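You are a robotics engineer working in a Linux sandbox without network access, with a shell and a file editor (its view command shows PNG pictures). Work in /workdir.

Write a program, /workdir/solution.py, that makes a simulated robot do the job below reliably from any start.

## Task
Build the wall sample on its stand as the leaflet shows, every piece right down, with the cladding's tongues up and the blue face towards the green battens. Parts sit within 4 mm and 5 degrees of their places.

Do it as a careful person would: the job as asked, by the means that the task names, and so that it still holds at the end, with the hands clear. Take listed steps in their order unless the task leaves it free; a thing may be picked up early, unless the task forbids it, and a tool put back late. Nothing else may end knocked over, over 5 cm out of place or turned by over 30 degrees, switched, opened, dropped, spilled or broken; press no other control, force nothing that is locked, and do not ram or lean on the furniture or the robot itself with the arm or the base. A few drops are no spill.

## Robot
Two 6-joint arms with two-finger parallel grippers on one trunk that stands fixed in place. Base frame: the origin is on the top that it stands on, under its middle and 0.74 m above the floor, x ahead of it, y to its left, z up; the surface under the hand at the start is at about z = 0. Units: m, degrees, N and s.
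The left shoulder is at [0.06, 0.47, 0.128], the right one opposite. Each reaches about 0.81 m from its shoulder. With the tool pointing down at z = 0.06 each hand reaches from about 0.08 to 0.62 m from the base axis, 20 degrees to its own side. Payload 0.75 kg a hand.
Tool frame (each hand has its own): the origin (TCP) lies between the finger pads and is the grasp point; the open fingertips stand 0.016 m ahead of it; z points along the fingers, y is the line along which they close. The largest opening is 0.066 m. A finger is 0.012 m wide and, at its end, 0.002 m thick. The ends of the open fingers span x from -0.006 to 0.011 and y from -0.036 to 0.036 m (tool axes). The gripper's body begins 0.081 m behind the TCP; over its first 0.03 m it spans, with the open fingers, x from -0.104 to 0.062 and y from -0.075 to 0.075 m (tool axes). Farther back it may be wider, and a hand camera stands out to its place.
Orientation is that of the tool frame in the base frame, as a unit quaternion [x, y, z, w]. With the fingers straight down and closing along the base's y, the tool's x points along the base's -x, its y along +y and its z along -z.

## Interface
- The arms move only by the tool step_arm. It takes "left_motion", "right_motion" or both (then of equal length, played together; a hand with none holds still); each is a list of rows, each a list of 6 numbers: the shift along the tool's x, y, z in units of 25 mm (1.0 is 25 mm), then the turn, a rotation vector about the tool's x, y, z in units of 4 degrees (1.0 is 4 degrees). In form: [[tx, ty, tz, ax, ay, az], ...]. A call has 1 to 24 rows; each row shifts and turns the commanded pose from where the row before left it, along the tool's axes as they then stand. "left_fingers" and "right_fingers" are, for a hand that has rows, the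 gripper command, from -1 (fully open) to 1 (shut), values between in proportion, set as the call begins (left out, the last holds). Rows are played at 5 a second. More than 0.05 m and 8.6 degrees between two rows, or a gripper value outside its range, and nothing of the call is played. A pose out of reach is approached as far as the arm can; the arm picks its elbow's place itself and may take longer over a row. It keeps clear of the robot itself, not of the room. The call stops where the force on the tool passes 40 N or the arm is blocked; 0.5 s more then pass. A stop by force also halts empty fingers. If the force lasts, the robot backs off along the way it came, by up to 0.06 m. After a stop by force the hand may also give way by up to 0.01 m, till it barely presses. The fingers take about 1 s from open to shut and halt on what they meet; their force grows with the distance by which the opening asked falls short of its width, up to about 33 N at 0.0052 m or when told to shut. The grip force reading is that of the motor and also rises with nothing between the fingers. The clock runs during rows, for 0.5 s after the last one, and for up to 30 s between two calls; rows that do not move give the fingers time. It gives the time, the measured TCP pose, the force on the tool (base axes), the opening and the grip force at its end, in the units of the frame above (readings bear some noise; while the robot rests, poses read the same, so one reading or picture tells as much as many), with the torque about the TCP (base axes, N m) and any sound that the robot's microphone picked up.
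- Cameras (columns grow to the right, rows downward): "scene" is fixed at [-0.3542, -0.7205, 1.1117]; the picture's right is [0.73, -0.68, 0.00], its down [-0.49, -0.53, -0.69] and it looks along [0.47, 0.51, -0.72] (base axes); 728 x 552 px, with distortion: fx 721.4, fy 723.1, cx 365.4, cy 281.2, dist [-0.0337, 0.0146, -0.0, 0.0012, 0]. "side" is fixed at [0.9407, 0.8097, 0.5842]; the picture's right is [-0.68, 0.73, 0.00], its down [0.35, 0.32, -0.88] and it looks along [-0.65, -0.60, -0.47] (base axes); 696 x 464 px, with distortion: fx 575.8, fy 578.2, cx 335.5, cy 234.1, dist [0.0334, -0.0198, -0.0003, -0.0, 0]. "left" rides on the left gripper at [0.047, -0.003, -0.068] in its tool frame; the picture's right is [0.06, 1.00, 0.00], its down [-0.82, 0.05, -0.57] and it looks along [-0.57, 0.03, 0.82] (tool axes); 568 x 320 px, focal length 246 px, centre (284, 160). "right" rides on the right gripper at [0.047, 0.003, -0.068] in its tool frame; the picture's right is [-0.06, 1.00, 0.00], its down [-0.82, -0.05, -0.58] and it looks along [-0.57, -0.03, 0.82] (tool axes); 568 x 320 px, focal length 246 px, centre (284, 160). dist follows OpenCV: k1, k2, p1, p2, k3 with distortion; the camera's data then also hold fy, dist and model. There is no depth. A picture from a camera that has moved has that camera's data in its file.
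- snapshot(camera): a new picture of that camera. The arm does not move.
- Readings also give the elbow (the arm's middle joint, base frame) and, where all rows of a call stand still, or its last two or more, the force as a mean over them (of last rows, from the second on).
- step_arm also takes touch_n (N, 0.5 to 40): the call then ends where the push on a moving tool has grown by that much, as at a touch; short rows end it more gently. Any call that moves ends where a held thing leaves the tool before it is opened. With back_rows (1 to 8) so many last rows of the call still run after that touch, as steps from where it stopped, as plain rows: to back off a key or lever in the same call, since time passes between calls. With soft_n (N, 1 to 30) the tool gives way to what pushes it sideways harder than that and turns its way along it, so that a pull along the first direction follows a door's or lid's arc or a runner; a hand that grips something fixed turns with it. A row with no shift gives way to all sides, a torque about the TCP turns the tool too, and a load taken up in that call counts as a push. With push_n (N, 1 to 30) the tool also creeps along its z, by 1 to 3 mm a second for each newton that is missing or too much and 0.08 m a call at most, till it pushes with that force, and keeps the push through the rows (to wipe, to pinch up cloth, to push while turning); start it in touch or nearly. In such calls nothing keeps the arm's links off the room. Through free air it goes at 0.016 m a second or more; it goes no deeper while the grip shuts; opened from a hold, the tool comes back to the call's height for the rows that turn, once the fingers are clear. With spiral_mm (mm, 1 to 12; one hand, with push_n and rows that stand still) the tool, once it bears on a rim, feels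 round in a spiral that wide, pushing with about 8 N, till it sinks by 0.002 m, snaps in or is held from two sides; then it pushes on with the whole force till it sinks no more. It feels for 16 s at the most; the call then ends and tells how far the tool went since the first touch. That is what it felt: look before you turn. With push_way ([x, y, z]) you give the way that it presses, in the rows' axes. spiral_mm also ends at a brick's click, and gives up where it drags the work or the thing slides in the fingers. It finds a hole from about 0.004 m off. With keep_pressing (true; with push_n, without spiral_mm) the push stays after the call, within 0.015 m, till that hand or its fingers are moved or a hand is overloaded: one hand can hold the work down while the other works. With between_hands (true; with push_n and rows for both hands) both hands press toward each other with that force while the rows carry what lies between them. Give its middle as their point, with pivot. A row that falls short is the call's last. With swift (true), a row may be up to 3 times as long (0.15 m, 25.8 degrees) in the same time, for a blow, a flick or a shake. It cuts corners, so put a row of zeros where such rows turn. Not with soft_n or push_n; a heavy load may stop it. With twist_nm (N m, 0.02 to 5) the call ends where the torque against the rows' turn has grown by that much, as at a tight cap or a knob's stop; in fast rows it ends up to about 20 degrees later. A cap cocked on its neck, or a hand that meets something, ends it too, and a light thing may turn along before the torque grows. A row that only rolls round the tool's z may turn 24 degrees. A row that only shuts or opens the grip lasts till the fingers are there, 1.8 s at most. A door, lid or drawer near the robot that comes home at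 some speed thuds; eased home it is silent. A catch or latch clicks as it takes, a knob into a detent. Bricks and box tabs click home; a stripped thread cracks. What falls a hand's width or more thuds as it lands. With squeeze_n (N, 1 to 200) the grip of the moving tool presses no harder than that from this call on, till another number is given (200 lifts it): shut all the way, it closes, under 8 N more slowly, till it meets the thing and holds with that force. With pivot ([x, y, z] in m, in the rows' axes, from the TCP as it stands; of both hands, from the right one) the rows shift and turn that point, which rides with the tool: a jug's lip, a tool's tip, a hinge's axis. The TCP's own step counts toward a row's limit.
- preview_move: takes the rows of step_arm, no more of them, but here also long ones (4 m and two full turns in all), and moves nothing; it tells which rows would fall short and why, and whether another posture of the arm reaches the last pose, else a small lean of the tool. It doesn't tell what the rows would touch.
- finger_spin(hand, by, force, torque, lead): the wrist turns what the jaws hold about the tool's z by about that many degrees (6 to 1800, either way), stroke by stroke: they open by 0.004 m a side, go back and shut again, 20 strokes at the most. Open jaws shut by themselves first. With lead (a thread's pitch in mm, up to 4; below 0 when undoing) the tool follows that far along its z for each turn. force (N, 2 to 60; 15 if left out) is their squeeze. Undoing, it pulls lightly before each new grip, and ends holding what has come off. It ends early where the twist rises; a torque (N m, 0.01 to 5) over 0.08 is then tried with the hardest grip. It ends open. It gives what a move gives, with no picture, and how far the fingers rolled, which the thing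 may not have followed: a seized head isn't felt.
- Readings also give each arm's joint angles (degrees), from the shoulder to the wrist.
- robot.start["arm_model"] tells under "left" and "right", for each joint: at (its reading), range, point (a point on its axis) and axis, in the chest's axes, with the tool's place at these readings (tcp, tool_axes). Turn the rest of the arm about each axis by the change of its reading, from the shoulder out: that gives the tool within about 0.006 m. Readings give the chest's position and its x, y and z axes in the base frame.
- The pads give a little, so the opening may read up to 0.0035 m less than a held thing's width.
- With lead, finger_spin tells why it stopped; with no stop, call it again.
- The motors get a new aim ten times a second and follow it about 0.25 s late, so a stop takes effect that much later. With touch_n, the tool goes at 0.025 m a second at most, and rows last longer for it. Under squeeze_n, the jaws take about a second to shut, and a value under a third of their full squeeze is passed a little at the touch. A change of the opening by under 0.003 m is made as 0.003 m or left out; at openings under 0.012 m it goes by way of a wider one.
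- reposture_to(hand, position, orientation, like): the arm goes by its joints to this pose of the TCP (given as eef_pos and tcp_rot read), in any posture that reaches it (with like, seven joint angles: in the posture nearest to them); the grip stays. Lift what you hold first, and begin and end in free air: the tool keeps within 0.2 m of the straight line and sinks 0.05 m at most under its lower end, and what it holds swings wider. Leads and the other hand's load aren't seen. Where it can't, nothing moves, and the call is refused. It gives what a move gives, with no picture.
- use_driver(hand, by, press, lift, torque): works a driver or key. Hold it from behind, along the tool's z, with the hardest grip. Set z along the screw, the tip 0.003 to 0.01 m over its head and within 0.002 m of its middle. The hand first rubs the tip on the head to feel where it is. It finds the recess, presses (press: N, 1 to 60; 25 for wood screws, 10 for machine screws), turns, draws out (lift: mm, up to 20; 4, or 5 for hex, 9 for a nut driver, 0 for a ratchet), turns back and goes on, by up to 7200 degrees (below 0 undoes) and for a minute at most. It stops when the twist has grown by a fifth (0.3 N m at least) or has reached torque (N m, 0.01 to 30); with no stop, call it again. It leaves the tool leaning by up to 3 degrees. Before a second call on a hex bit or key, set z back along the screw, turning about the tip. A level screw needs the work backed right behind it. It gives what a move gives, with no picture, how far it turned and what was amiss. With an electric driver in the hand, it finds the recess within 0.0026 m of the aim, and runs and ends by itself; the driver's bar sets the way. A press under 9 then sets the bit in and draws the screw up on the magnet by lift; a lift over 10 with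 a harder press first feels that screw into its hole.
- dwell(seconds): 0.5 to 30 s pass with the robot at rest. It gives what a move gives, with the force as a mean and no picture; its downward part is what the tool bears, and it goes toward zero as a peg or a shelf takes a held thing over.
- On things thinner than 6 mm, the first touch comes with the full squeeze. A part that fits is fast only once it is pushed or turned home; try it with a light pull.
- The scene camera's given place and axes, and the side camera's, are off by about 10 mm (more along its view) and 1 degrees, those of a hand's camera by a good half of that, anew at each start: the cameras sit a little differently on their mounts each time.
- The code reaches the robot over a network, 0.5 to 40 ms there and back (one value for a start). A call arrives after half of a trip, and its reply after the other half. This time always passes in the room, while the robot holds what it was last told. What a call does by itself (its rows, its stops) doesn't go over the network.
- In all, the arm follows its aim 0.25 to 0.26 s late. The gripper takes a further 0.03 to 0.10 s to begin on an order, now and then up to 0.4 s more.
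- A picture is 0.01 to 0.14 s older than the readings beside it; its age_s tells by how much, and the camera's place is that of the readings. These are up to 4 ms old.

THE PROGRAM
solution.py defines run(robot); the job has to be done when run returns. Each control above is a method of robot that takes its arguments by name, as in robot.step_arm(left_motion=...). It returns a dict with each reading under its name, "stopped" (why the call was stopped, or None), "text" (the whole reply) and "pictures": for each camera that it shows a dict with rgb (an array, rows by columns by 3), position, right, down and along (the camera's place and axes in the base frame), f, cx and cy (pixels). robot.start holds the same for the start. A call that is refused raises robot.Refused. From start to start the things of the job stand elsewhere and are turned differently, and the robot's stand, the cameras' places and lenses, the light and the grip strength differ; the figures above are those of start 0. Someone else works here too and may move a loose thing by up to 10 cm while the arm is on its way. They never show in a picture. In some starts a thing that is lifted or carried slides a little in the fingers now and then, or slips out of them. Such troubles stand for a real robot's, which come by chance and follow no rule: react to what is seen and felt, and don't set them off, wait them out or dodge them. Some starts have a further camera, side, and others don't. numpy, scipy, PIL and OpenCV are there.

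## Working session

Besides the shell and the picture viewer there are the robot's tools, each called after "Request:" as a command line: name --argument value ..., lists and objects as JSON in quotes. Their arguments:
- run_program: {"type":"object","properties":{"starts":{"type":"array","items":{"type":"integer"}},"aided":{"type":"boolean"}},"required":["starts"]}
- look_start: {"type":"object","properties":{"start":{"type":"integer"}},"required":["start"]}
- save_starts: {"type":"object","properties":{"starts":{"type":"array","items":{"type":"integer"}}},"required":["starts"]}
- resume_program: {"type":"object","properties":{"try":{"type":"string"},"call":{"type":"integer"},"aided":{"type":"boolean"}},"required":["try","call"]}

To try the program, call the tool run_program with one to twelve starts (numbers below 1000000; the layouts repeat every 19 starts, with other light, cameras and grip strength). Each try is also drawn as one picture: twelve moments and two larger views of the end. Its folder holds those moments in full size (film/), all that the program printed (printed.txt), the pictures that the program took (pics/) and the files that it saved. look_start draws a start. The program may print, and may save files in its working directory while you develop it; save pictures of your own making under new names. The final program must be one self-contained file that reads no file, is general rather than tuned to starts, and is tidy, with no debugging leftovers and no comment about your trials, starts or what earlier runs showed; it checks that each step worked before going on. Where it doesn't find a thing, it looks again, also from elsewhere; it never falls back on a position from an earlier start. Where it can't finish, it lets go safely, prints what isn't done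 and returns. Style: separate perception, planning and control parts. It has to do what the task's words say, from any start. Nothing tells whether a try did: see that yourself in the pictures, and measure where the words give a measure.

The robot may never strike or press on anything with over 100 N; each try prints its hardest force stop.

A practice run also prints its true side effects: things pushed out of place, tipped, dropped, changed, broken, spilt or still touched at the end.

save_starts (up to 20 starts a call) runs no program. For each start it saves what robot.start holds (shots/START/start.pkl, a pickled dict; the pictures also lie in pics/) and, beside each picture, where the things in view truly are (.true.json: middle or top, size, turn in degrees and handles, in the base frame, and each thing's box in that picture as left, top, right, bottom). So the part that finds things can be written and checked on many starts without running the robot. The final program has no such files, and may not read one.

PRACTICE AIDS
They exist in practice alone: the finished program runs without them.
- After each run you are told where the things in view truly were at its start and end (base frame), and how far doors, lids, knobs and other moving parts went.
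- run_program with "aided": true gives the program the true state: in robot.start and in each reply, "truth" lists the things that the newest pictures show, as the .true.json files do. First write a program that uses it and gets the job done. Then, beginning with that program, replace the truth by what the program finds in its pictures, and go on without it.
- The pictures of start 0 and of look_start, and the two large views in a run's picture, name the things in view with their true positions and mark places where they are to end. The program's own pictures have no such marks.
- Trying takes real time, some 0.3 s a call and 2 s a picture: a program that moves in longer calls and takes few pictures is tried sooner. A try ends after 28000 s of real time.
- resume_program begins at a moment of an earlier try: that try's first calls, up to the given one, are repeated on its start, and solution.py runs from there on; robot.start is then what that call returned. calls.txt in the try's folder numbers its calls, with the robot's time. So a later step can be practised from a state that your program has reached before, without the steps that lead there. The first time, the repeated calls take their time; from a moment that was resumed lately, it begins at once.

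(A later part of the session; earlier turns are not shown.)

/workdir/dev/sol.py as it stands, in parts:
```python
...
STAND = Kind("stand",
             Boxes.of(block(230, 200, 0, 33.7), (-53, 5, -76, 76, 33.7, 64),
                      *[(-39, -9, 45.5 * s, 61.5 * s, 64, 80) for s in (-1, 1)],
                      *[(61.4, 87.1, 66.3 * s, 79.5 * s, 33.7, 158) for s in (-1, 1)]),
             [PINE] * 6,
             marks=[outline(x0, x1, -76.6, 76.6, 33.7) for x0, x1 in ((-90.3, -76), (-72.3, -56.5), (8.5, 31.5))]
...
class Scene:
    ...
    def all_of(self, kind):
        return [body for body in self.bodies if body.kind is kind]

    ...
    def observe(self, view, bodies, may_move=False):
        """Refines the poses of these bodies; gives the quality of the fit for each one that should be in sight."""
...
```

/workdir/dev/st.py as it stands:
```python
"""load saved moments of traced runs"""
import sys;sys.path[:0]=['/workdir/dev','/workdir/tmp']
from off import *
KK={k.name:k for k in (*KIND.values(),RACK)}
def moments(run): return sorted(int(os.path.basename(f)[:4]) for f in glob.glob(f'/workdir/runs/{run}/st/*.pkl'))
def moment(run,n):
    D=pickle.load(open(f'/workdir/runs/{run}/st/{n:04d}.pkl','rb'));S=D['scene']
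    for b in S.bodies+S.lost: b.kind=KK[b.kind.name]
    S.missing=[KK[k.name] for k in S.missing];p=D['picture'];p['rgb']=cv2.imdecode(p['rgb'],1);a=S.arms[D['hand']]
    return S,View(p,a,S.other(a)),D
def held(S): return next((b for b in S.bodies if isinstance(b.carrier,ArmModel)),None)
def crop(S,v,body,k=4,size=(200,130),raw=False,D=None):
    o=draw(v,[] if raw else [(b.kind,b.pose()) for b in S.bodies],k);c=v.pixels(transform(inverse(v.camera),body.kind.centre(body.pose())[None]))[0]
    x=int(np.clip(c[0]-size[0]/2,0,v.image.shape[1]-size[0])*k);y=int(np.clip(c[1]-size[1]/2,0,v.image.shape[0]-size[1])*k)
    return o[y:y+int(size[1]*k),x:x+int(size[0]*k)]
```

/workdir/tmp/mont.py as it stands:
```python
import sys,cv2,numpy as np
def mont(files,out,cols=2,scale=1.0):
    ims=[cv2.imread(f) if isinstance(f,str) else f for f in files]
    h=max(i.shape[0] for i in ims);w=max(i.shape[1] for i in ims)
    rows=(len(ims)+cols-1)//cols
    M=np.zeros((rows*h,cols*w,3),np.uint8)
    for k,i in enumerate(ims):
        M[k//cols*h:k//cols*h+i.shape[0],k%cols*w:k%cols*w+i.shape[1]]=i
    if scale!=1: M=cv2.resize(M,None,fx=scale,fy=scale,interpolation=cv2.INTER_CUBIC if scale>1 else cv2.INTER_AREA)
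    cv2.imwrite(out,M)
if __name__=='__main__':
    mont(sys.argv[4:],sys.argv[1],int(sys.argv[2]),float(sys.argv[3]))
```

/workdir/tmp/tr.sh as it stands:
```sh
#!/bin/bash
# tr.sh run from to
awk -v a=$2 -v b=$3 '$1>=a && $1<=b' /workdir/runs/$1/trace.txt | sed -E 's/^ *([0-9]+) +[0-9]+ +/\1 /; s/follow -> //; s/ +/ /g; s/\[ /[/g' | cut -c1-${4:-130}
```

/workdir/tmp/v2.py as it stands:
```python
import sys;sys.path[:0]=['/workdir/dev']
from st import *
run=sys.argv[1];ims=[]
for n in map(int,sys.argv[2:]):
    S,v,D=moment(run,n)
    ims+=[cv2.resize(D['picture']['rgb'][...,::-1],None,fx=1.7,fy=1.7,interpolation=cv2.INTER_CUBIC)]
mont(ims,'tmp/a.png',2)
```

```bash
cd /workdir; f(){ tmp/tr.sh $1 $2 $3 125 | grep -v "see . \(stand\|rack\|leaf\)" | grep -v "^[0-9]* [lr] n" | sed -E 's/dq\[[^]]*\]//; s/batten //'; echo; }; f 018_start29 420 500; f 018_start20 470 530
```

```text
420 see l n54 q 0.72/0.73 d [0.3 -0.1 -0.2 -0. 0. 0.1] err[-0.5 0.9 -0.5] yaw-0.2 tilt 0.1/0
422 lT n1 e[0.7 0.2 0.5]  F[2 1 4]
423 lT n1 e[0.2 0.1 -0.6]  F[2 1 5]
424 lT n1 e[0.5 -0.4 -0.2]  F[1 0 5]
425 lT n1 e[0.1 -0. -0.3]  F[3 -3 3]
426 lT n1 e[0.8 -0.2 -0.6]  F[2 0 3]
427 see l n72 q 0.72/0.74 d [0. 0.2 0. 0. -0. -0.1] err[-0.5 0.8 -0.4] yaw-0.3 tilt 0.1/0
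428 fingers -> 0.0 reads 37.1 force 32.8
428 grip -> slid [-0.1 -0. -0.8 -0. 0.3 0. ]
428 back_off 
429 lT n1 e[0. 0.7 -0.8]  F[-1 -1 -6]
431 see l n51 q 0.31/0.44 d [2.5 1.4 -3.7 0.3 1.5 -0. ] err[-1.4 1.1 25.3] yaw-0.6 tilt 1.4/2
431 insert 
435 post_observer 
436 fingers -> 66.0 reads 66.1 force 0.0
440 see l n53 q 0.38/0.53 d [-1.1 0.4 8.2 -0. 0.3 0.1] err[0.3 -0.4 33.1] yaw-1.1 tilt 0.5/1
441 see r n31 q 0.80/0.81 d [-0.3 -0. 0.1 0. 0.1 -0.3] err[0. -0.4 33.2] yaw-1.2 tilt 0.6/1
447 see l n56 q 0.19/0.66 d [-22.6 -1.9 -7.9 -0.5 6.5 -0. ] err[-6.1 -0.1 2.4] yaw-0.0 tilt 5.8/6
448 see r n24 q 0.27/0.80 d [4.9 -0.9 -1.2 -0.3 0.4 -0.5] err[0.2 0.2 0.7] yaw-0.6 tilt 6.2/6
453 see l n47 q 0.32/0.42 d [0. -0. 0. 0. -0. 0.] err[4.2 -0.3 -0.6] yaw-1.0 tilt 1.0/6
454 see r n19 q 0.46/0.81 d [-11.7 -0.4 1.9 0. 5.4 -0.2] err[-0. -0.7 0.9] yaw-1.2 tilt 6.3/6
459 see l n44 q 0.56/0.85 d [-13.1 -0.3 -0.9 0. 5.9 0.1] err[-0.9 -0.3 -1.5] yaw-1.1 tilt 6.7/6
460 see r n22 q 0.80/0.80 d [1.3 -0.4 0.6 -0. -0.9 -0.1] err[-0.9 -0.7 -1. ] yaw-1.1 tilt 5.8/6
465 see l n46 q 0.56/0.83 d [-10.5 -0. 0.5 -0. 4.6 0. ] err[-0.8 -0.8 0.2] yaw-1.1 tilt 4.8/5
466 see r n23 q 0.79/0.78 d [0.1 -0.8 0.4 -0.4 0.1 -0. ] err[-0.5 -1. -0.4] yaw-1.2 tilt 4.9/5
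467 lT n1 e[-1.1 -2.1 3.8]  F[4 -8 7]
468 see r n21 q 0.35/0.73 d [-15. -0.2 -0.8 -0. 6.1 0.2] err[-1. -0.9 -0.3] yaw-0.9 tilt 5.4/5
469 lT n1 e[-0.4 -5.8 12.2]  F[1 -4 14]
470 see r n21 q 0.53/0.68 d [-2.8 0.3 -0.1 0.1 1.4 0. ] err[0.3 -0.8 -0.8] yaw-1.6 tilt 5.3/7
471 see l n31 q 0.79/0.83 d [-0.6 0.1 0.4 -0.1 0.1 -0. ] err[0. -0.6 -0.6] yaw-1.6 tilt 5.4/7
472 see r n21 q 0.65/0.68 d [-1.7 0.1 -0.2 0.1 0.8 0.1] err[-0.6 -0.6 -0.7] yaw-1.5 tilt 6.2/7
473 lT n1 e[0.1 2. -6.6]  F[0 2 -5]
477 see l n32 q 0.74/0.76 d [-0.5 -0.5 0.2 -0.1 0.1 -0. ] err[-0.4 -0.5 -0.9] yaw-1.2 tilt 0.2/1
478 see r n24 q 0.76/0.76 d [-1.1 -0.5 0.3 -0.2 0.5 0.1] err[-0.8 -0.7 -0.6] yaw-1.1 tilt 0.7/1
482 see l n30 q 0.74/0.75 d [0.1 -0. -0.2 -0. 0. -0. ] err[-1. -1.5 0.2] yaw-1.0 tilt 0.2/0
483 see r n23 q 0.76/0.76 d [-0.5 0. -0.2 -0. 0.2 0.1] err[-1.3 -1.6 0. ] yaw-0.8 tilt 0.1/0
484 lT n1 e[0.6 -0.1 2.1]  F[1 0 7]
485 see r n21 q 0.79/0.79 d [-0.6 0.1 -0.1 0. 0.3 0.1] err[-1.1 -1.3 0.1] yaw-0.7 tilt 0.3/0
486 lT n1 e[0.9 -2.4 10.8]  F[0 3 11]
487 see r n21 q 0.70/0.73 d [-2.2 0.3 -0.3 0.1 1. 0. ] err[-0. -0.7 -0.3] yaw-0.6 tilt 0.2/1
488 see l n31 q 0.79/0.80 d [-0.5 -0.3 0.2 -0.1 0.1 -0. ] err[-0.4 -1. -0.2] yaw-0.6 tilt 0.3/1
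489 see r n21 q 0.76/0.74 d [-0.9 0. -0.2 0. 0.5 -0. ] err[-0.7 -1. -0.4] yaw-0.6 tilt 0.8/1
490 lT n1 e[-0.2 -0.9 -0.6]  F[0 1 -8]
491 see l n31 q 0.78/0.80 d [-0.4 -0.2 0.1 -0.1 0.1 -0. ] err[-0.4 -1.5 -0.7] yaw-1.0 tilt 1.1/2
492 see r n24 q 0.70/0.70 d [-0.9 -0.4 0.1 -0.1 0.4 0.1] err[-0.6 -1.7 -0.5] yaw-0.9 tilt 1.5/2
493 lT n1 e[-0.1 -0.9 2.5]  F[6 -7 2]
494 see r n21 q 0.77/0.77 d [-0.9 0.2 -0.3 0. 0.3 0. ] err[-1.6 -1.7 -0.7] yaw-1.1 tilt 0.1/0
495 lT n1 e[0.6 -2.3 10.7]  F[-1 2 11]
496 see r n21 q 0.64/0.70 d [-2.3 0.3 -0.1 0.1 1.2 0. ] err[0.1 -0.9 -0.4] yaw-0.8 tilt 0.2/1
497 see l n31 q 0.82/0.85 d [-0.5 -0.2 0. -0. 0.1 -0. ] err[-0.2 -0.9 -0.3] yaw-0.8 tilt 0.3/1
498 see r n21 q 0.66/0.68 d [-1.1 -0. -0.1 0. 0.5 0. ] err[-0.5 -1. -0.4] yaw-0.8 tilt 0.8/1
499 lT n1 e[-0.3 -0.2 -1.2]  F[-1 0 -7]
499 post_observer 
500 fingers -> 66.0 reads 66.1 force 0.0

470 see l n39 q 0.40/0.77 d [0.3 0.6 -1.6 0.2 0.2 0.1] err[-1.2 -0.2 0.5] yaw-0.0 tilt 0.5/1
471 see r n37 q 0.82/0.83 d [3.1 0.5 0.3 0.1 -1.1 -0.2] err[-0. 0.2 0.8] yaw-0.2 tilt 0.9/1
475 see l n38 q 0.59/0.76 d [-12.5 0.4 4.2 0. 5.2 0.1] err[-4.2 1.4 2.7] yaw-0.3 tilt 5.5/0
476 see r n34 q 0.72/0.78 d [3.3 -2.3 0.1 -1. -1.2 -0.1] err[-2.7 0.4 2.6] yaw-0.4 tilt 4.5/0
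481 see l n39 q 0.59/0.73 d [2.3 0.3 -2.1 0.2 -1.5 0. ] err[-1.9 0.3 0.6] yaw-0.1 tilt 1.6/3
482 see r n33 q 0.68/0.72 d [-4.1 -1.9 0.4 -0.8 1.6 0.3] err[-3.7 -0.4 0.9] yaw0.2 tilt 0.5/3
487 see l n38 q 0.68/0.71 d [0.2 0.1 -0.3 0. 0. 0. ] err[-2.4 -0.2 0.3] yaw1.0 tilt 0.1/2
488 see r n33 q 0.65/0.67 d [-2.3 -0.3 -0.5 -0.1 0.6 0.1] err[-4.1 -0.3 -0.3] yaw1.0 tilt 0.7/2
491 see l n38 q 0.66/0.70 d [0.5 0. 0.1 0. -0.1 0. ] err[-2.6 -0.7 0.4] yaw0.9 tilt 0.1/2
492 see r n34 q 0.64/0.66 d [-3.4 -0.4 -0.5 -0.1 1.1 0.2] err[-4.5 -0.8 -0.1] yaw1.1 tilt 1.2/2
493 lT n1 e[-0.9 0. 3.8]  F[-1 0 6]
494 see r n33 q 0.64/0.64 d [0.1 -0.2 0.2 -0.1 -0. 0.1] err[-3.1 -0.6 -0. ] yaw1.4 tilt 0.3/2
495 lT n1 e[0.1 -3.6 12.2]  F[2 -5 14]
496 see r n33 q 0.62/0.64 d [2.6 0. 0.8 -0. -0.8 0.1] err[-5. -0.8 0. ] yaw1.8 tilt 1.0/4
497 see l n38 q 0.49/0.66 d [7.7 0.9 0. 0.4 -2.9 0. ] err[-1.5 -0.5 -0. ] yaw1.7 tilt 2.0/4
498 see r n32 q 0.65/0.64 d [-2.7 0.1 0.2 -0. 1. -0. ] err[-2.8 -0.3 0.1] yaw1.7 tilt 1.0/4
499 lT n1 e[1.2 0.3 0.1]  F[0 2 -6]
501 see l n38 q 0.70/0.71 d [0.3 0. 0.1 0.1 -0.1 0. ] err[-2.6 -1. 0.4] yaw1.3 tilt 0.3/3
502 see r n33 q 0.61/0.61 d [-2.5 -0.1 0.1 -0.1 0.9 0.1] err[-4. -1. 0.4] yaw1.4 tilt 0.6/3
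507 see l n37 q 0.65/0.69 d [0.3 0. -0.4 0. 0.1 -0. ] err[-1.2 -0.1 0.7] yaw1.0 tilt 0.3/2
508 see r n33 q 0.69/0.68 d [-2.4 0.6 -0.4 0.2 0.7 0. ] err[-2.6 0.1 0.3] yaw1.1 tilt 0.9/2
510 see l n37 q 0.67/0.70 d [0.4 0. 0.2 0. -0.1 0. ] err[-2.3 -0.4 -0.1] yaw2.1 tilt 0.1/2
511 see r n34 q 0.64/0.70 d [-3.1 0.2 -0.4 0.1 1. -0.1] err[-3.9 -0.2 -0.4] yaw2.1 tilt 1.1/2
515 see l n39 q 0.65/0.70 d [0.5 -0.1 0.1 0. -0.1 -0. ] err[-3. 0. 0.3] yaw1.0 tilt 0.3/2
516 see r n33 q 0.73/0.74 d [-2.3 -0.4 -0.2 -0.1 0.8 -0. ] err[-4.3 -0.1 0.1] yaw1.0 tilt 0.6/2
517 lT n1 e[0.4 -1.1 3.5]  F[2 -6 10]
518 see r n33 q 0.66/0.72 d [-0.8 -0.4 -0.1 -0.1 0.3 -0. ] err[-4.5 -0.2 -0.7] yaw1.3 tilt 1.1/2
519 lT n1 e[-0.3 -3.5 11.6]  F[1 -2 11]
520 see r n30 q 0.61/0.74 d [0.9 -0.4 -0.3 -0.1 -0.3 -0.1] err[-6.4 -1.1 -0.9] yaw0.9 tilt 1.6/3
521 see l n37 q 0.39/0.70 d [8.9 1.5 1.4 0.4 -3.3 0.1] err[-2.1 -0.3 0.4] yaw1.0 tilt 1.8/3
522 see r n28 q 0.74/0.83 d [-0.8 -0.4 -0.1 -0.3 0.2 -0.7] err[-2.5 -0.3 0.3] yaw0.3 tilt 1.6/3
523 lT n1 e[-0.1 0.3 -1.2]  F[0 -2 -7]
528 see l n38 q 0.70/0.71 d [0.1 -0. 0.1 0. -0. -0. ] err[-1. 0.2 0.2] yaw1.0 tilt 0.3/1
529 see r n33 q 0.72/0.74 d [1.6 1.2 -0.1 0.4 -0.7 -0.2] err[0.4 0.8 -1. ] yaw0.6 tilt 0.9/1
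```

```bash
cd /workdir; cat > tmp/v1.py <<'E'
import sys;sys.path[:0]=['/workdir/dev']
from st import *
ims=[]
for a in sys.argv[1:]:
    if 'start' in a: run=a;continue
    S,v,D=moment(run,int(a));b=held(S) or S.all_of(STAND)[0];S.observe(v,[*S.all_of(STAND),b],True)
    own=b.carrier is v.arm
    ims+=[crop(S,v,b,*((1.25,(320,320)) if own else (2.5,(160,160))),raw=r) for r in (True,False)]
mont(ims,'tmp/a.png',4)
E
python3 tmp/v1.py 018_start20 487 488 018_start29 440 441 482 483 018_start27 669 670
```

```text
(no output)
```

View /workdir/tmp/a.png

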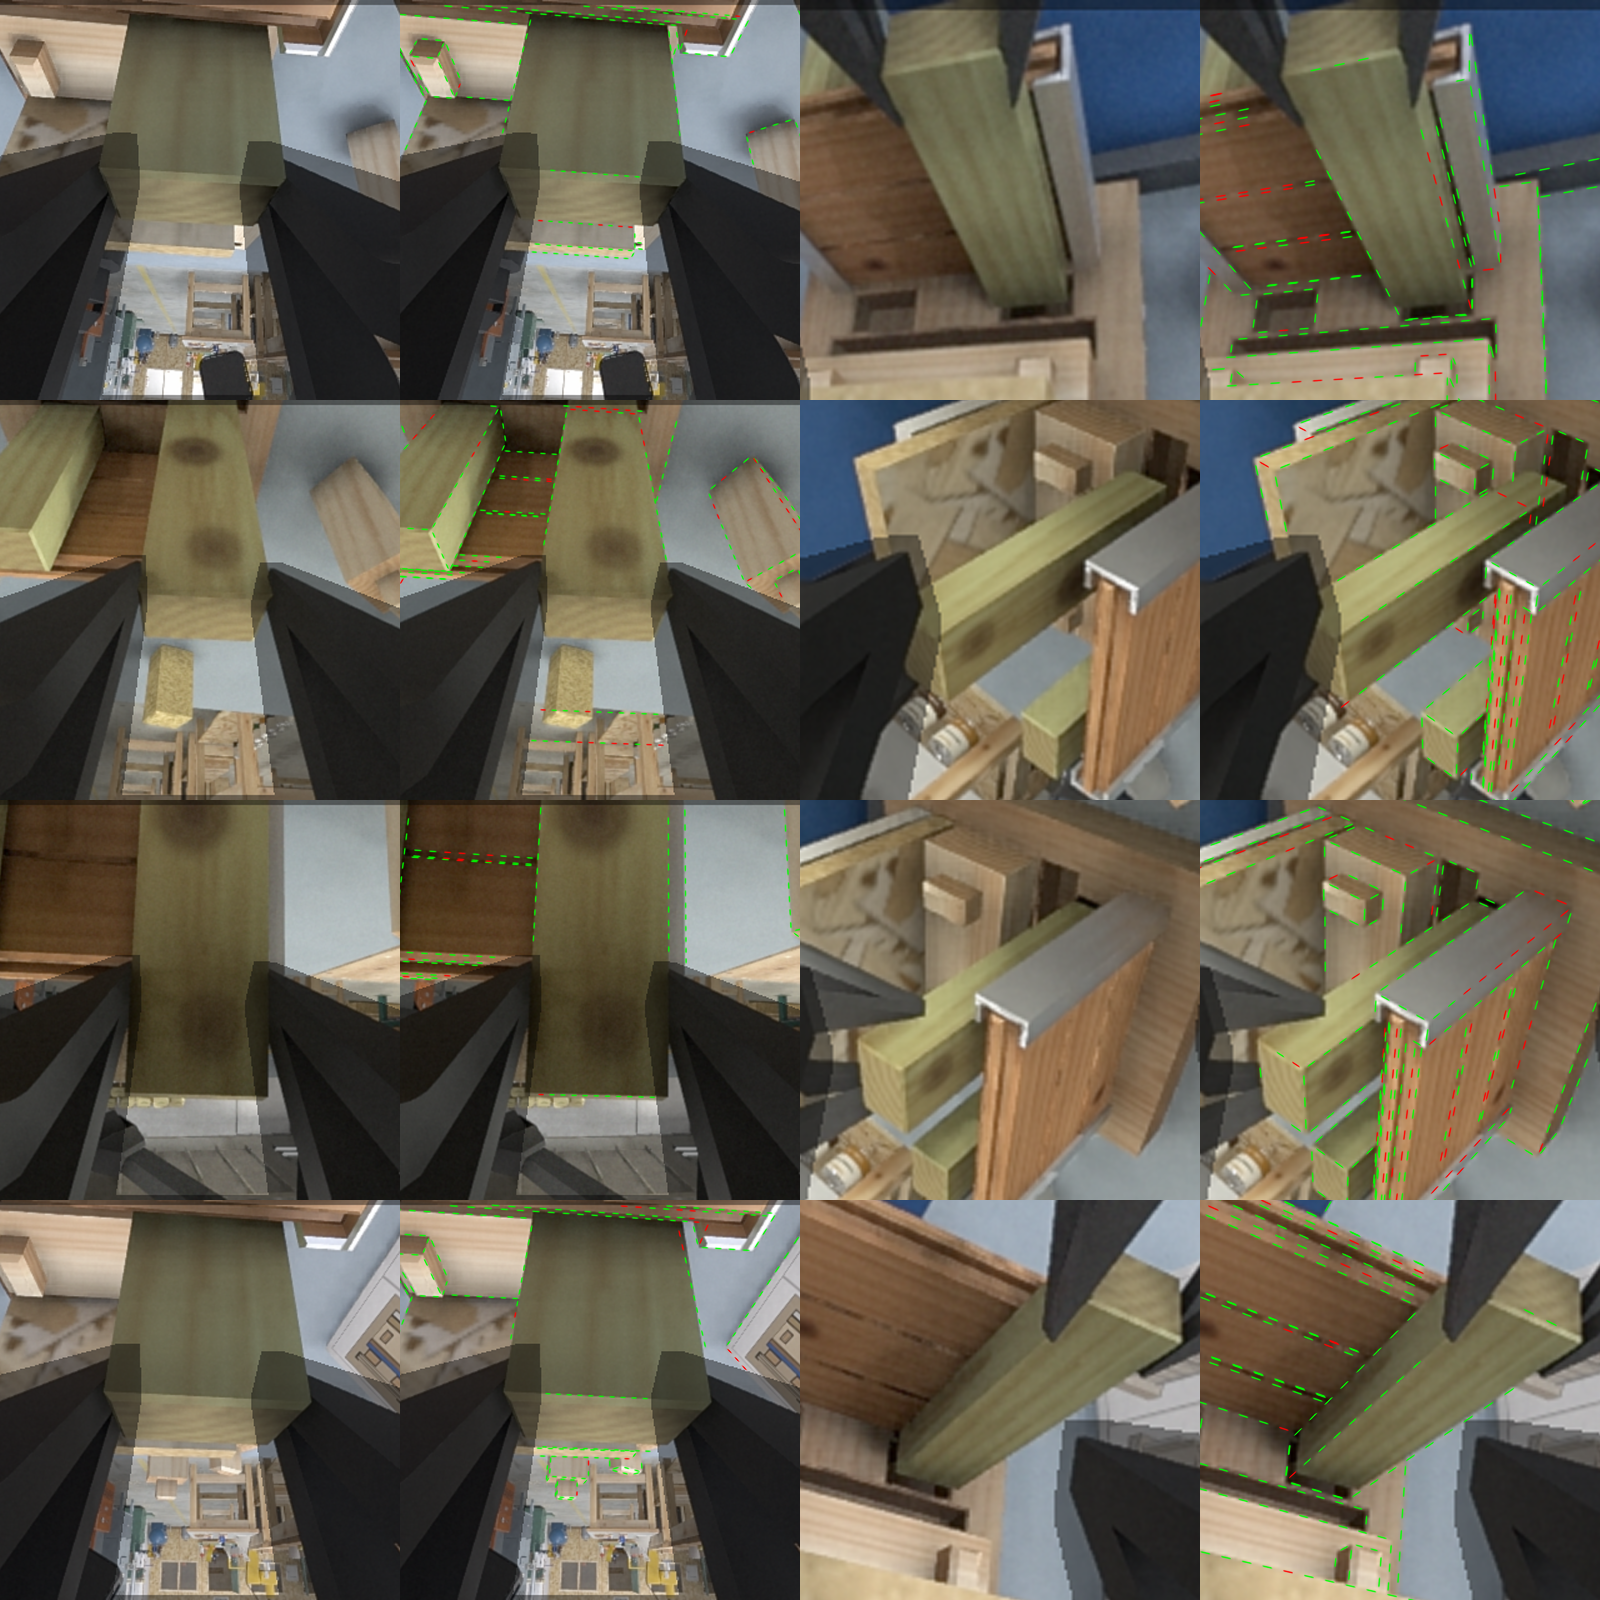

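```bash
cd /workdir; cat runs/018_start20/printed.txt runs/018_start33/printed.txt; grep -E "next_move" runs/018_start33/trace.txt | sed -E 's/ +/ /g' | cut -c1-150 | tail -12; python3 - <<'E'
import sys;sys.path[:0]=['/workdir/dev','/workdir/tmp']
import cv2,numpy as np
from mont import mont
ims=[]
for s in (1,14,0):
    for c in ('scene','side'):
        import glob
        f=glob.glob(f'shots/{s}/pics/*{c}.png')
        ims.append(cv2.resize(cv2.imread(f[0])[...,::-1],(728,520)) if f else np.zeros((520,728,3),np.uint8))
mont(ims,'tmp/a.png',2)
E
```

```text
751 Not done, as the batten could not be fitted. Still to be fitted: batten, fibre board, insulation block, stud, stud, top plate.
calls 752 real 2350 cpu 237 t 1266.1 rss 337
366 Trying the cladding board again: the right arm does not reach.
396 Trying the cladding board again: the fingers met something.
611 Trying the batten again: the fingers did not close on it.
649 Trying the batten again: the fingers did not close on it.
689 Trying the batten again: the fingers did not close on it.
725 Trying the batten again: the fingers did not close on it.
764 Trying the batten again: the fingers did not close on it.
801 Trying the batten again: the fingers did not close on it.
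838 Trying the batten again: the fingers did not close on it.
876 Trying the batten again: the fingers did not close on it.
876 WATCHDOG
calls 876 real 2630 cpu 267 t 1530.6 rss 331
 379 1205 next_move -> cladding board left w19 lean14 cost3 at[ 248.1 -125.5 33. ] grasp[ 0. -20. 33.] 
 417 1325 next_move -> cladding board left w19 lean7 cost6 at[225.6 -95.5 33.1] grasp[ 0. 20. 33.] 
 488 1503 next_move -> cladding board right w19 lean25 cost9 at[ 41.9 -225.5 32.4] grasp[ 0. -20. 33.] 
 554 1677 next_move -> batten left w38 lean7 cost4 at[331.5 395. 158.8] grasp[ -6. 0. 154.] 
 598 1790 next_move -> batten left w38 lean25 cost9 at[ 14.4 335.9 153.3] grasp[ -6. 0. 154.] 
 635 1896 next_move -> batten left w38 lean36 cost13 at[ 7.9 339.2 153.4] grasp[ 0. 0. 154.] 
 671 2011 next_move -> batten left w38 lean60 cost15 at[ 8.1 332.3 109.9] grasp[ -6. 0. 110.] spot[471.5 517.9 0. ]
 711 2134 next_move -> batten left w38 lean49 cost17 at[ 10.6 333.5 153.2] grasp[ 6. 0. 154.] spot[492.8 491.8 0. ]
 750 2253 next_move -> batten left w38 lean41 cost20 at[ 10. 334.2 152.8] grasp[ 6. 0. 154.] spot[467.8 512.9 0. ]
 787 2369 next_move -> batten left w38 lean75 cost21 at[ 0.3 336.1 148. ] grasp[ 0. 0. 148.] spot[473.5 527.9 0. ]
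 824 2482 next_move -> batten left w38 lean60 cost24 at[ -0.1 335.8 153.9] grasp[ 0. 0. 154.] spot[501.3 534.4 0. ]
 862 2597 next_move -> batten left w38 lean41 cost26 at[ 6.5 333. 152.9] grasp[ 6. 0. 154.] spot[467.3 463.4 0. ]
```

View /workdir/tmp/a.png

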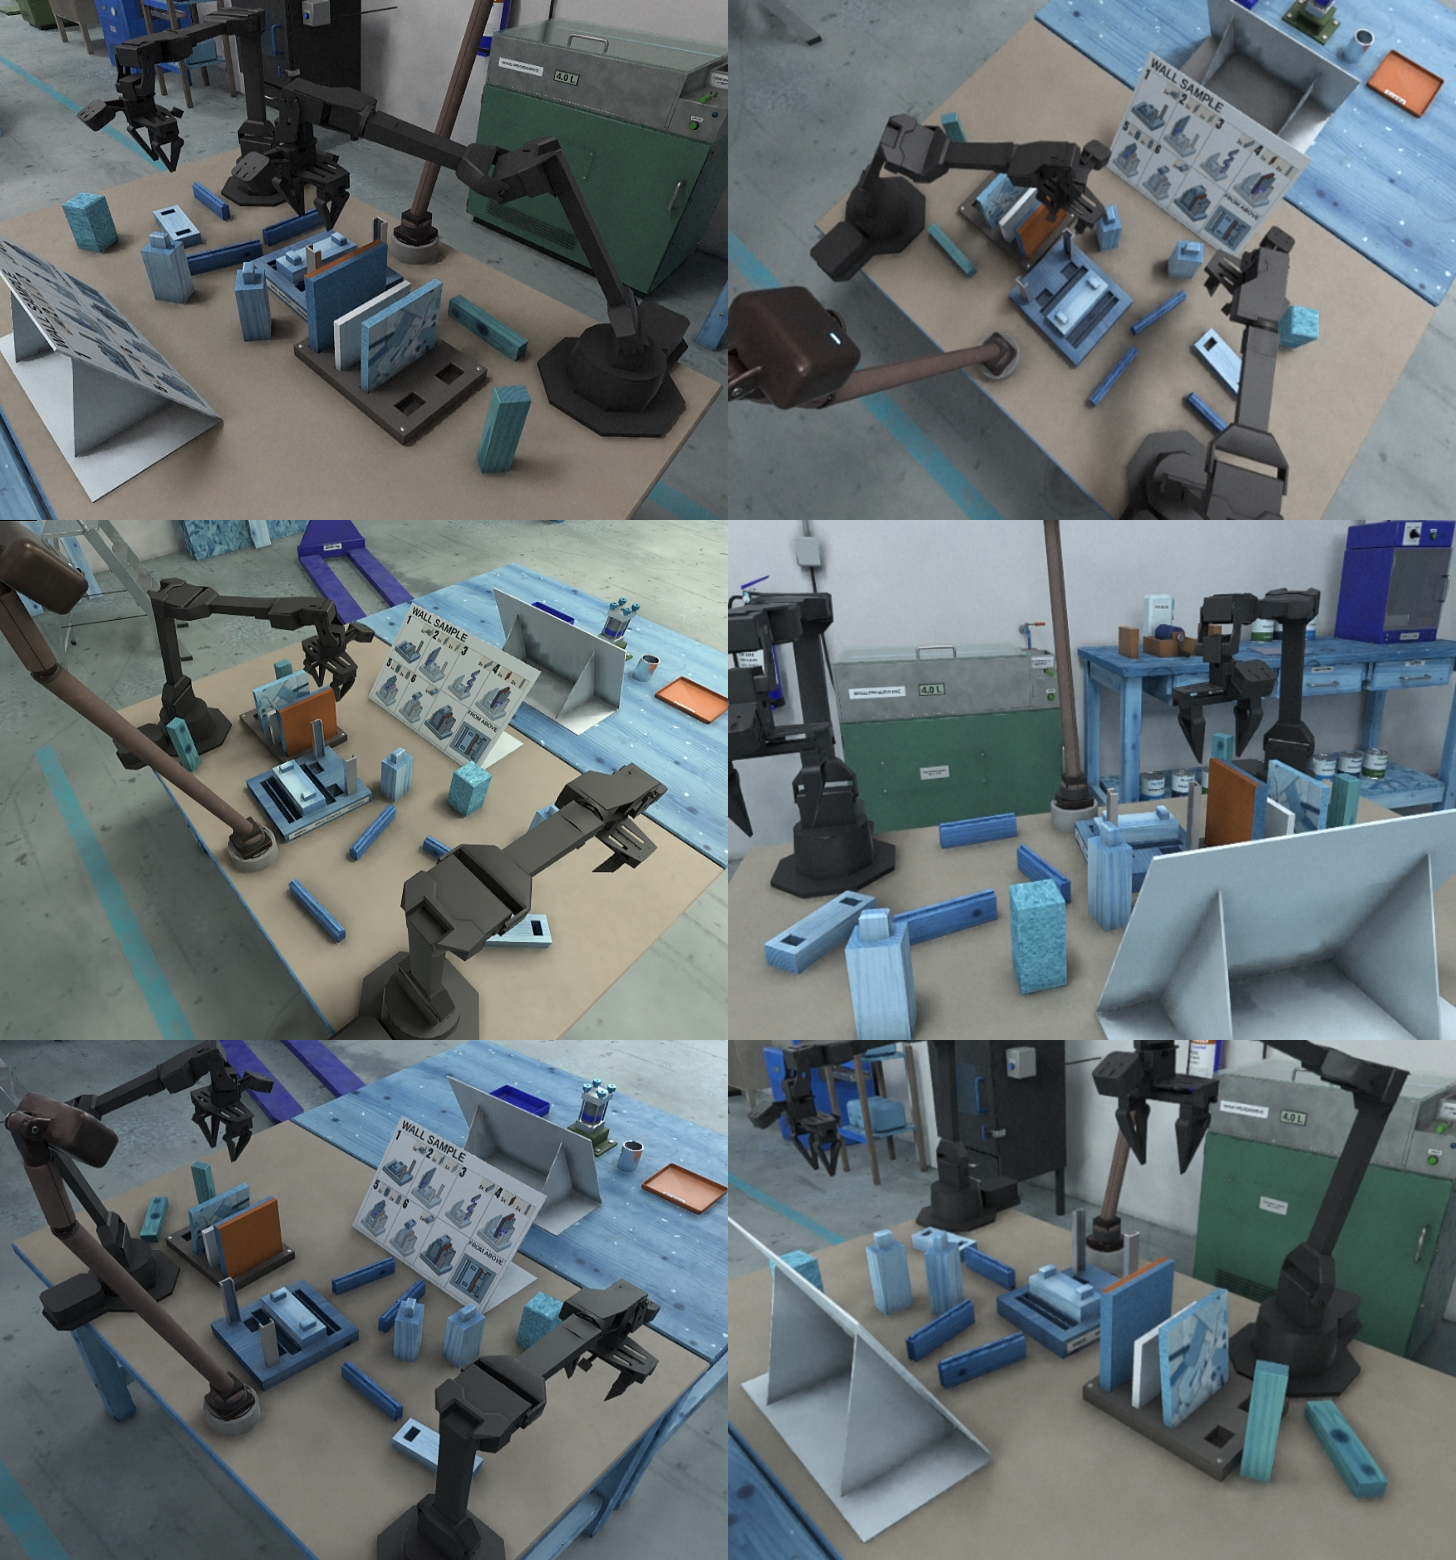

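```bash
cd /workdir; tmp/tr.sh 018_start33 598 612 135 | grep -v "see . \(stand\|rack\|leaf\)"; grep -A1 -B0 "fingers -> 0.0" runs/018_start33/trace.txt | grep fingers | tail -16 | sed -E 's/ +/ /g'; python3 tmp/v2.py 018_start33 602 609
```

```text
598 find_released 
598 see l batten n38 q 0.86 d [-0. -0.1 0.2 -0. -0.1 -0. ] err[-1.4 0.3 0. ] yaw0.3 tilt 0.2/0
598 see r batten n22 q 0.65 d [-0.3 0.1 -0.2 0. 0.2 0.1] err[-1.4 0.3 -0.2] yaw0.4 tilt 0.3/0
598 find_released -> merit 0.68 off [-0.9 0.4 -0.2 0.2 0.2 0.4] err[-1.4 0.3 -0.2] yaw0.4 tilt 0.3/0
598 seat -> True
598 next_move -> batten left w38 lean25 cost9 at[14.4 335.9 153.3] grasp[-6. 0. 154.] 
598 take 
599 r n1 e[-1.7 -3.8 -4.9] dq[-34 -3 12 18 -4 -28] F[4 1 6] q[-23 -35 96 2 115 -3]
600 fingers -> 63.9 reads 64.0 force 0.1
601 l n1 e[0.8 1.5 -2.9] dq[4 -10 8 3 -7 8] F[0 -5 3] q[-65 -44 133 -26 102 -4]
602 see l batten n50 q 0.70/0.71 d [-0.3 -0.4 -0.2 -0.1 0.4 0.4] err[1.2 2.8 0.5] yaw0.0 tilt 0.1/0
603 l n2 e[0.1 -0.3 -1.4] dq[0 2 2 0 -2 4] F[2 1 2]
604 see l batten n55 q 0.64/0.64 d [0.1 -0.1 -0.1 -0. 0. 0. ] err[1.2 2.9 0.5] yaw0.1 tilt 0.1/0
605 lT n1 e[-0.4 0.1 -0.4] dq[-4 -2 1 1 -2 0] F[3 0 4]
606 lT n1 e[-0.3 0.4 -0.3] dq[-3 -3 1 1 -2 -4] F[2 0 3]
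607 lT n1 e[0.1 -0.1 -0.6] dq[-5 -2 1 4 -4 -3] F[3 0 3]
608 lT n1 e[-0.3 0.1 -1.2] dq[-4 -1 2 2 -4 -4] F[4 1 4]
609 see l batten n69 q 0.68/0.69 d [-0.3 -0.1 -0.2 -0.1 -0. -0.1] err[1.3 2.7 0.3] yaw-0.0 tilt 0.1/0
610 fingers -> 0.0 reads 43.2 force 33.0
611 fingers -> 63.9 reads 64.2 force 0.1
611 lose batten
611 grip raised Setback('the fingers did not close on it')
611 take raised Setback('the fingers did not close on it')
611 PRINT Trying the batten again: the fingers did not close on it.
611 recover 
611 back_off 
612 lT n1 e[0.2 -0.1 0. ] dq[-1 -1 0 2 -1 -2] F[-2 -2 -6]
 610 1816 fingers -> 0.0 reads 43.2 force 33.0
 611 1817 fingers -> 63.9 reads 64.2 force 0.1
 648 1931 fingers -> 0.0 reads 43.4 force 33.3
 649 1932 fingers -> 63.9 reads 63.4 force 0.1
 688 2056 fingers -> 0.0 reads 40.8 force 33.1
 689 2057 fingers -> 61.1 reads 60.8 force 0.0
 724 2171 fingers -> 0.0 reads 42.8 force 32.6
 725 2172 fingers -> 63.9 reads 63.8 force 0.0
 763 2286 fingers -> 0.0 reads 46.6 force 32.9
 764 2287 fingers -> 66.0 reads 65.6 force 0.0
 800 2408 fingers -> 0.0 reads 41.6 force 32.9
 801 2409 fingers -> 66.0 reads 65.6 force 0.0
 837 2520 fingers -> 0.0 reads 42.2 force 32.9
 838 2521 fingers -> 66.0 reads 66.0 force 0.0
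 875 2629 fingers -> 0.0 reads 46.4 force 33.1
 876 2630 fingers -> 66.0 reads 65.6 force 0.0
```

View /workdir/tmp/a.png

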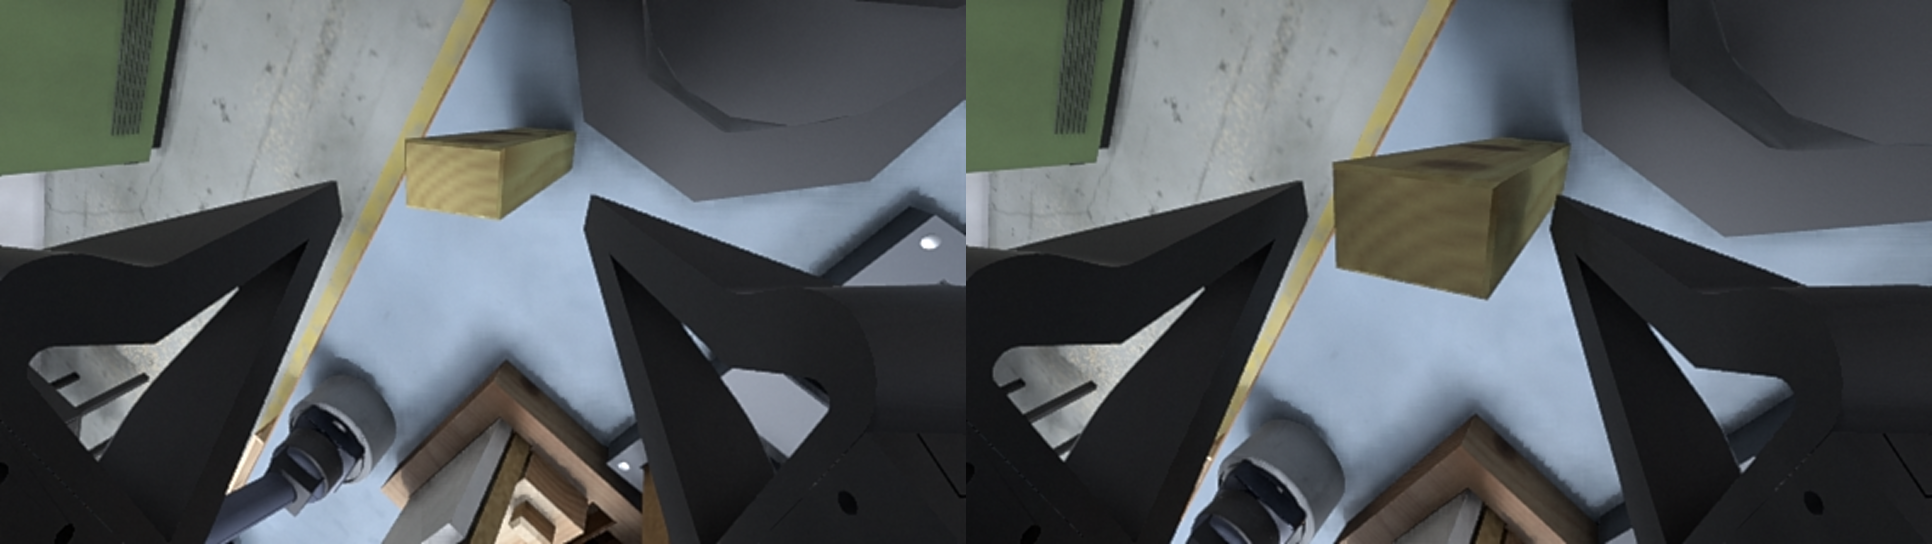

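```bash
cd /workdir; ls; wc -l src/*.py
```

```text
build.py
dev
pics
runs
shots
solution.py
src
start0
tmp
   243 src/10_geometry.py
   152 src/20_things.py
   140 src/30_belief.py
   211 src/35_edges.py
   117 src/40_search.py
   210 src/45_scene.py
   258 src/50_plan.py
   115 src/55_route.py
    58 src/57_view.py
   111 src/60_control.py
   228 src/65_skills.py
   163 src/70_job.py
  2006 total
```

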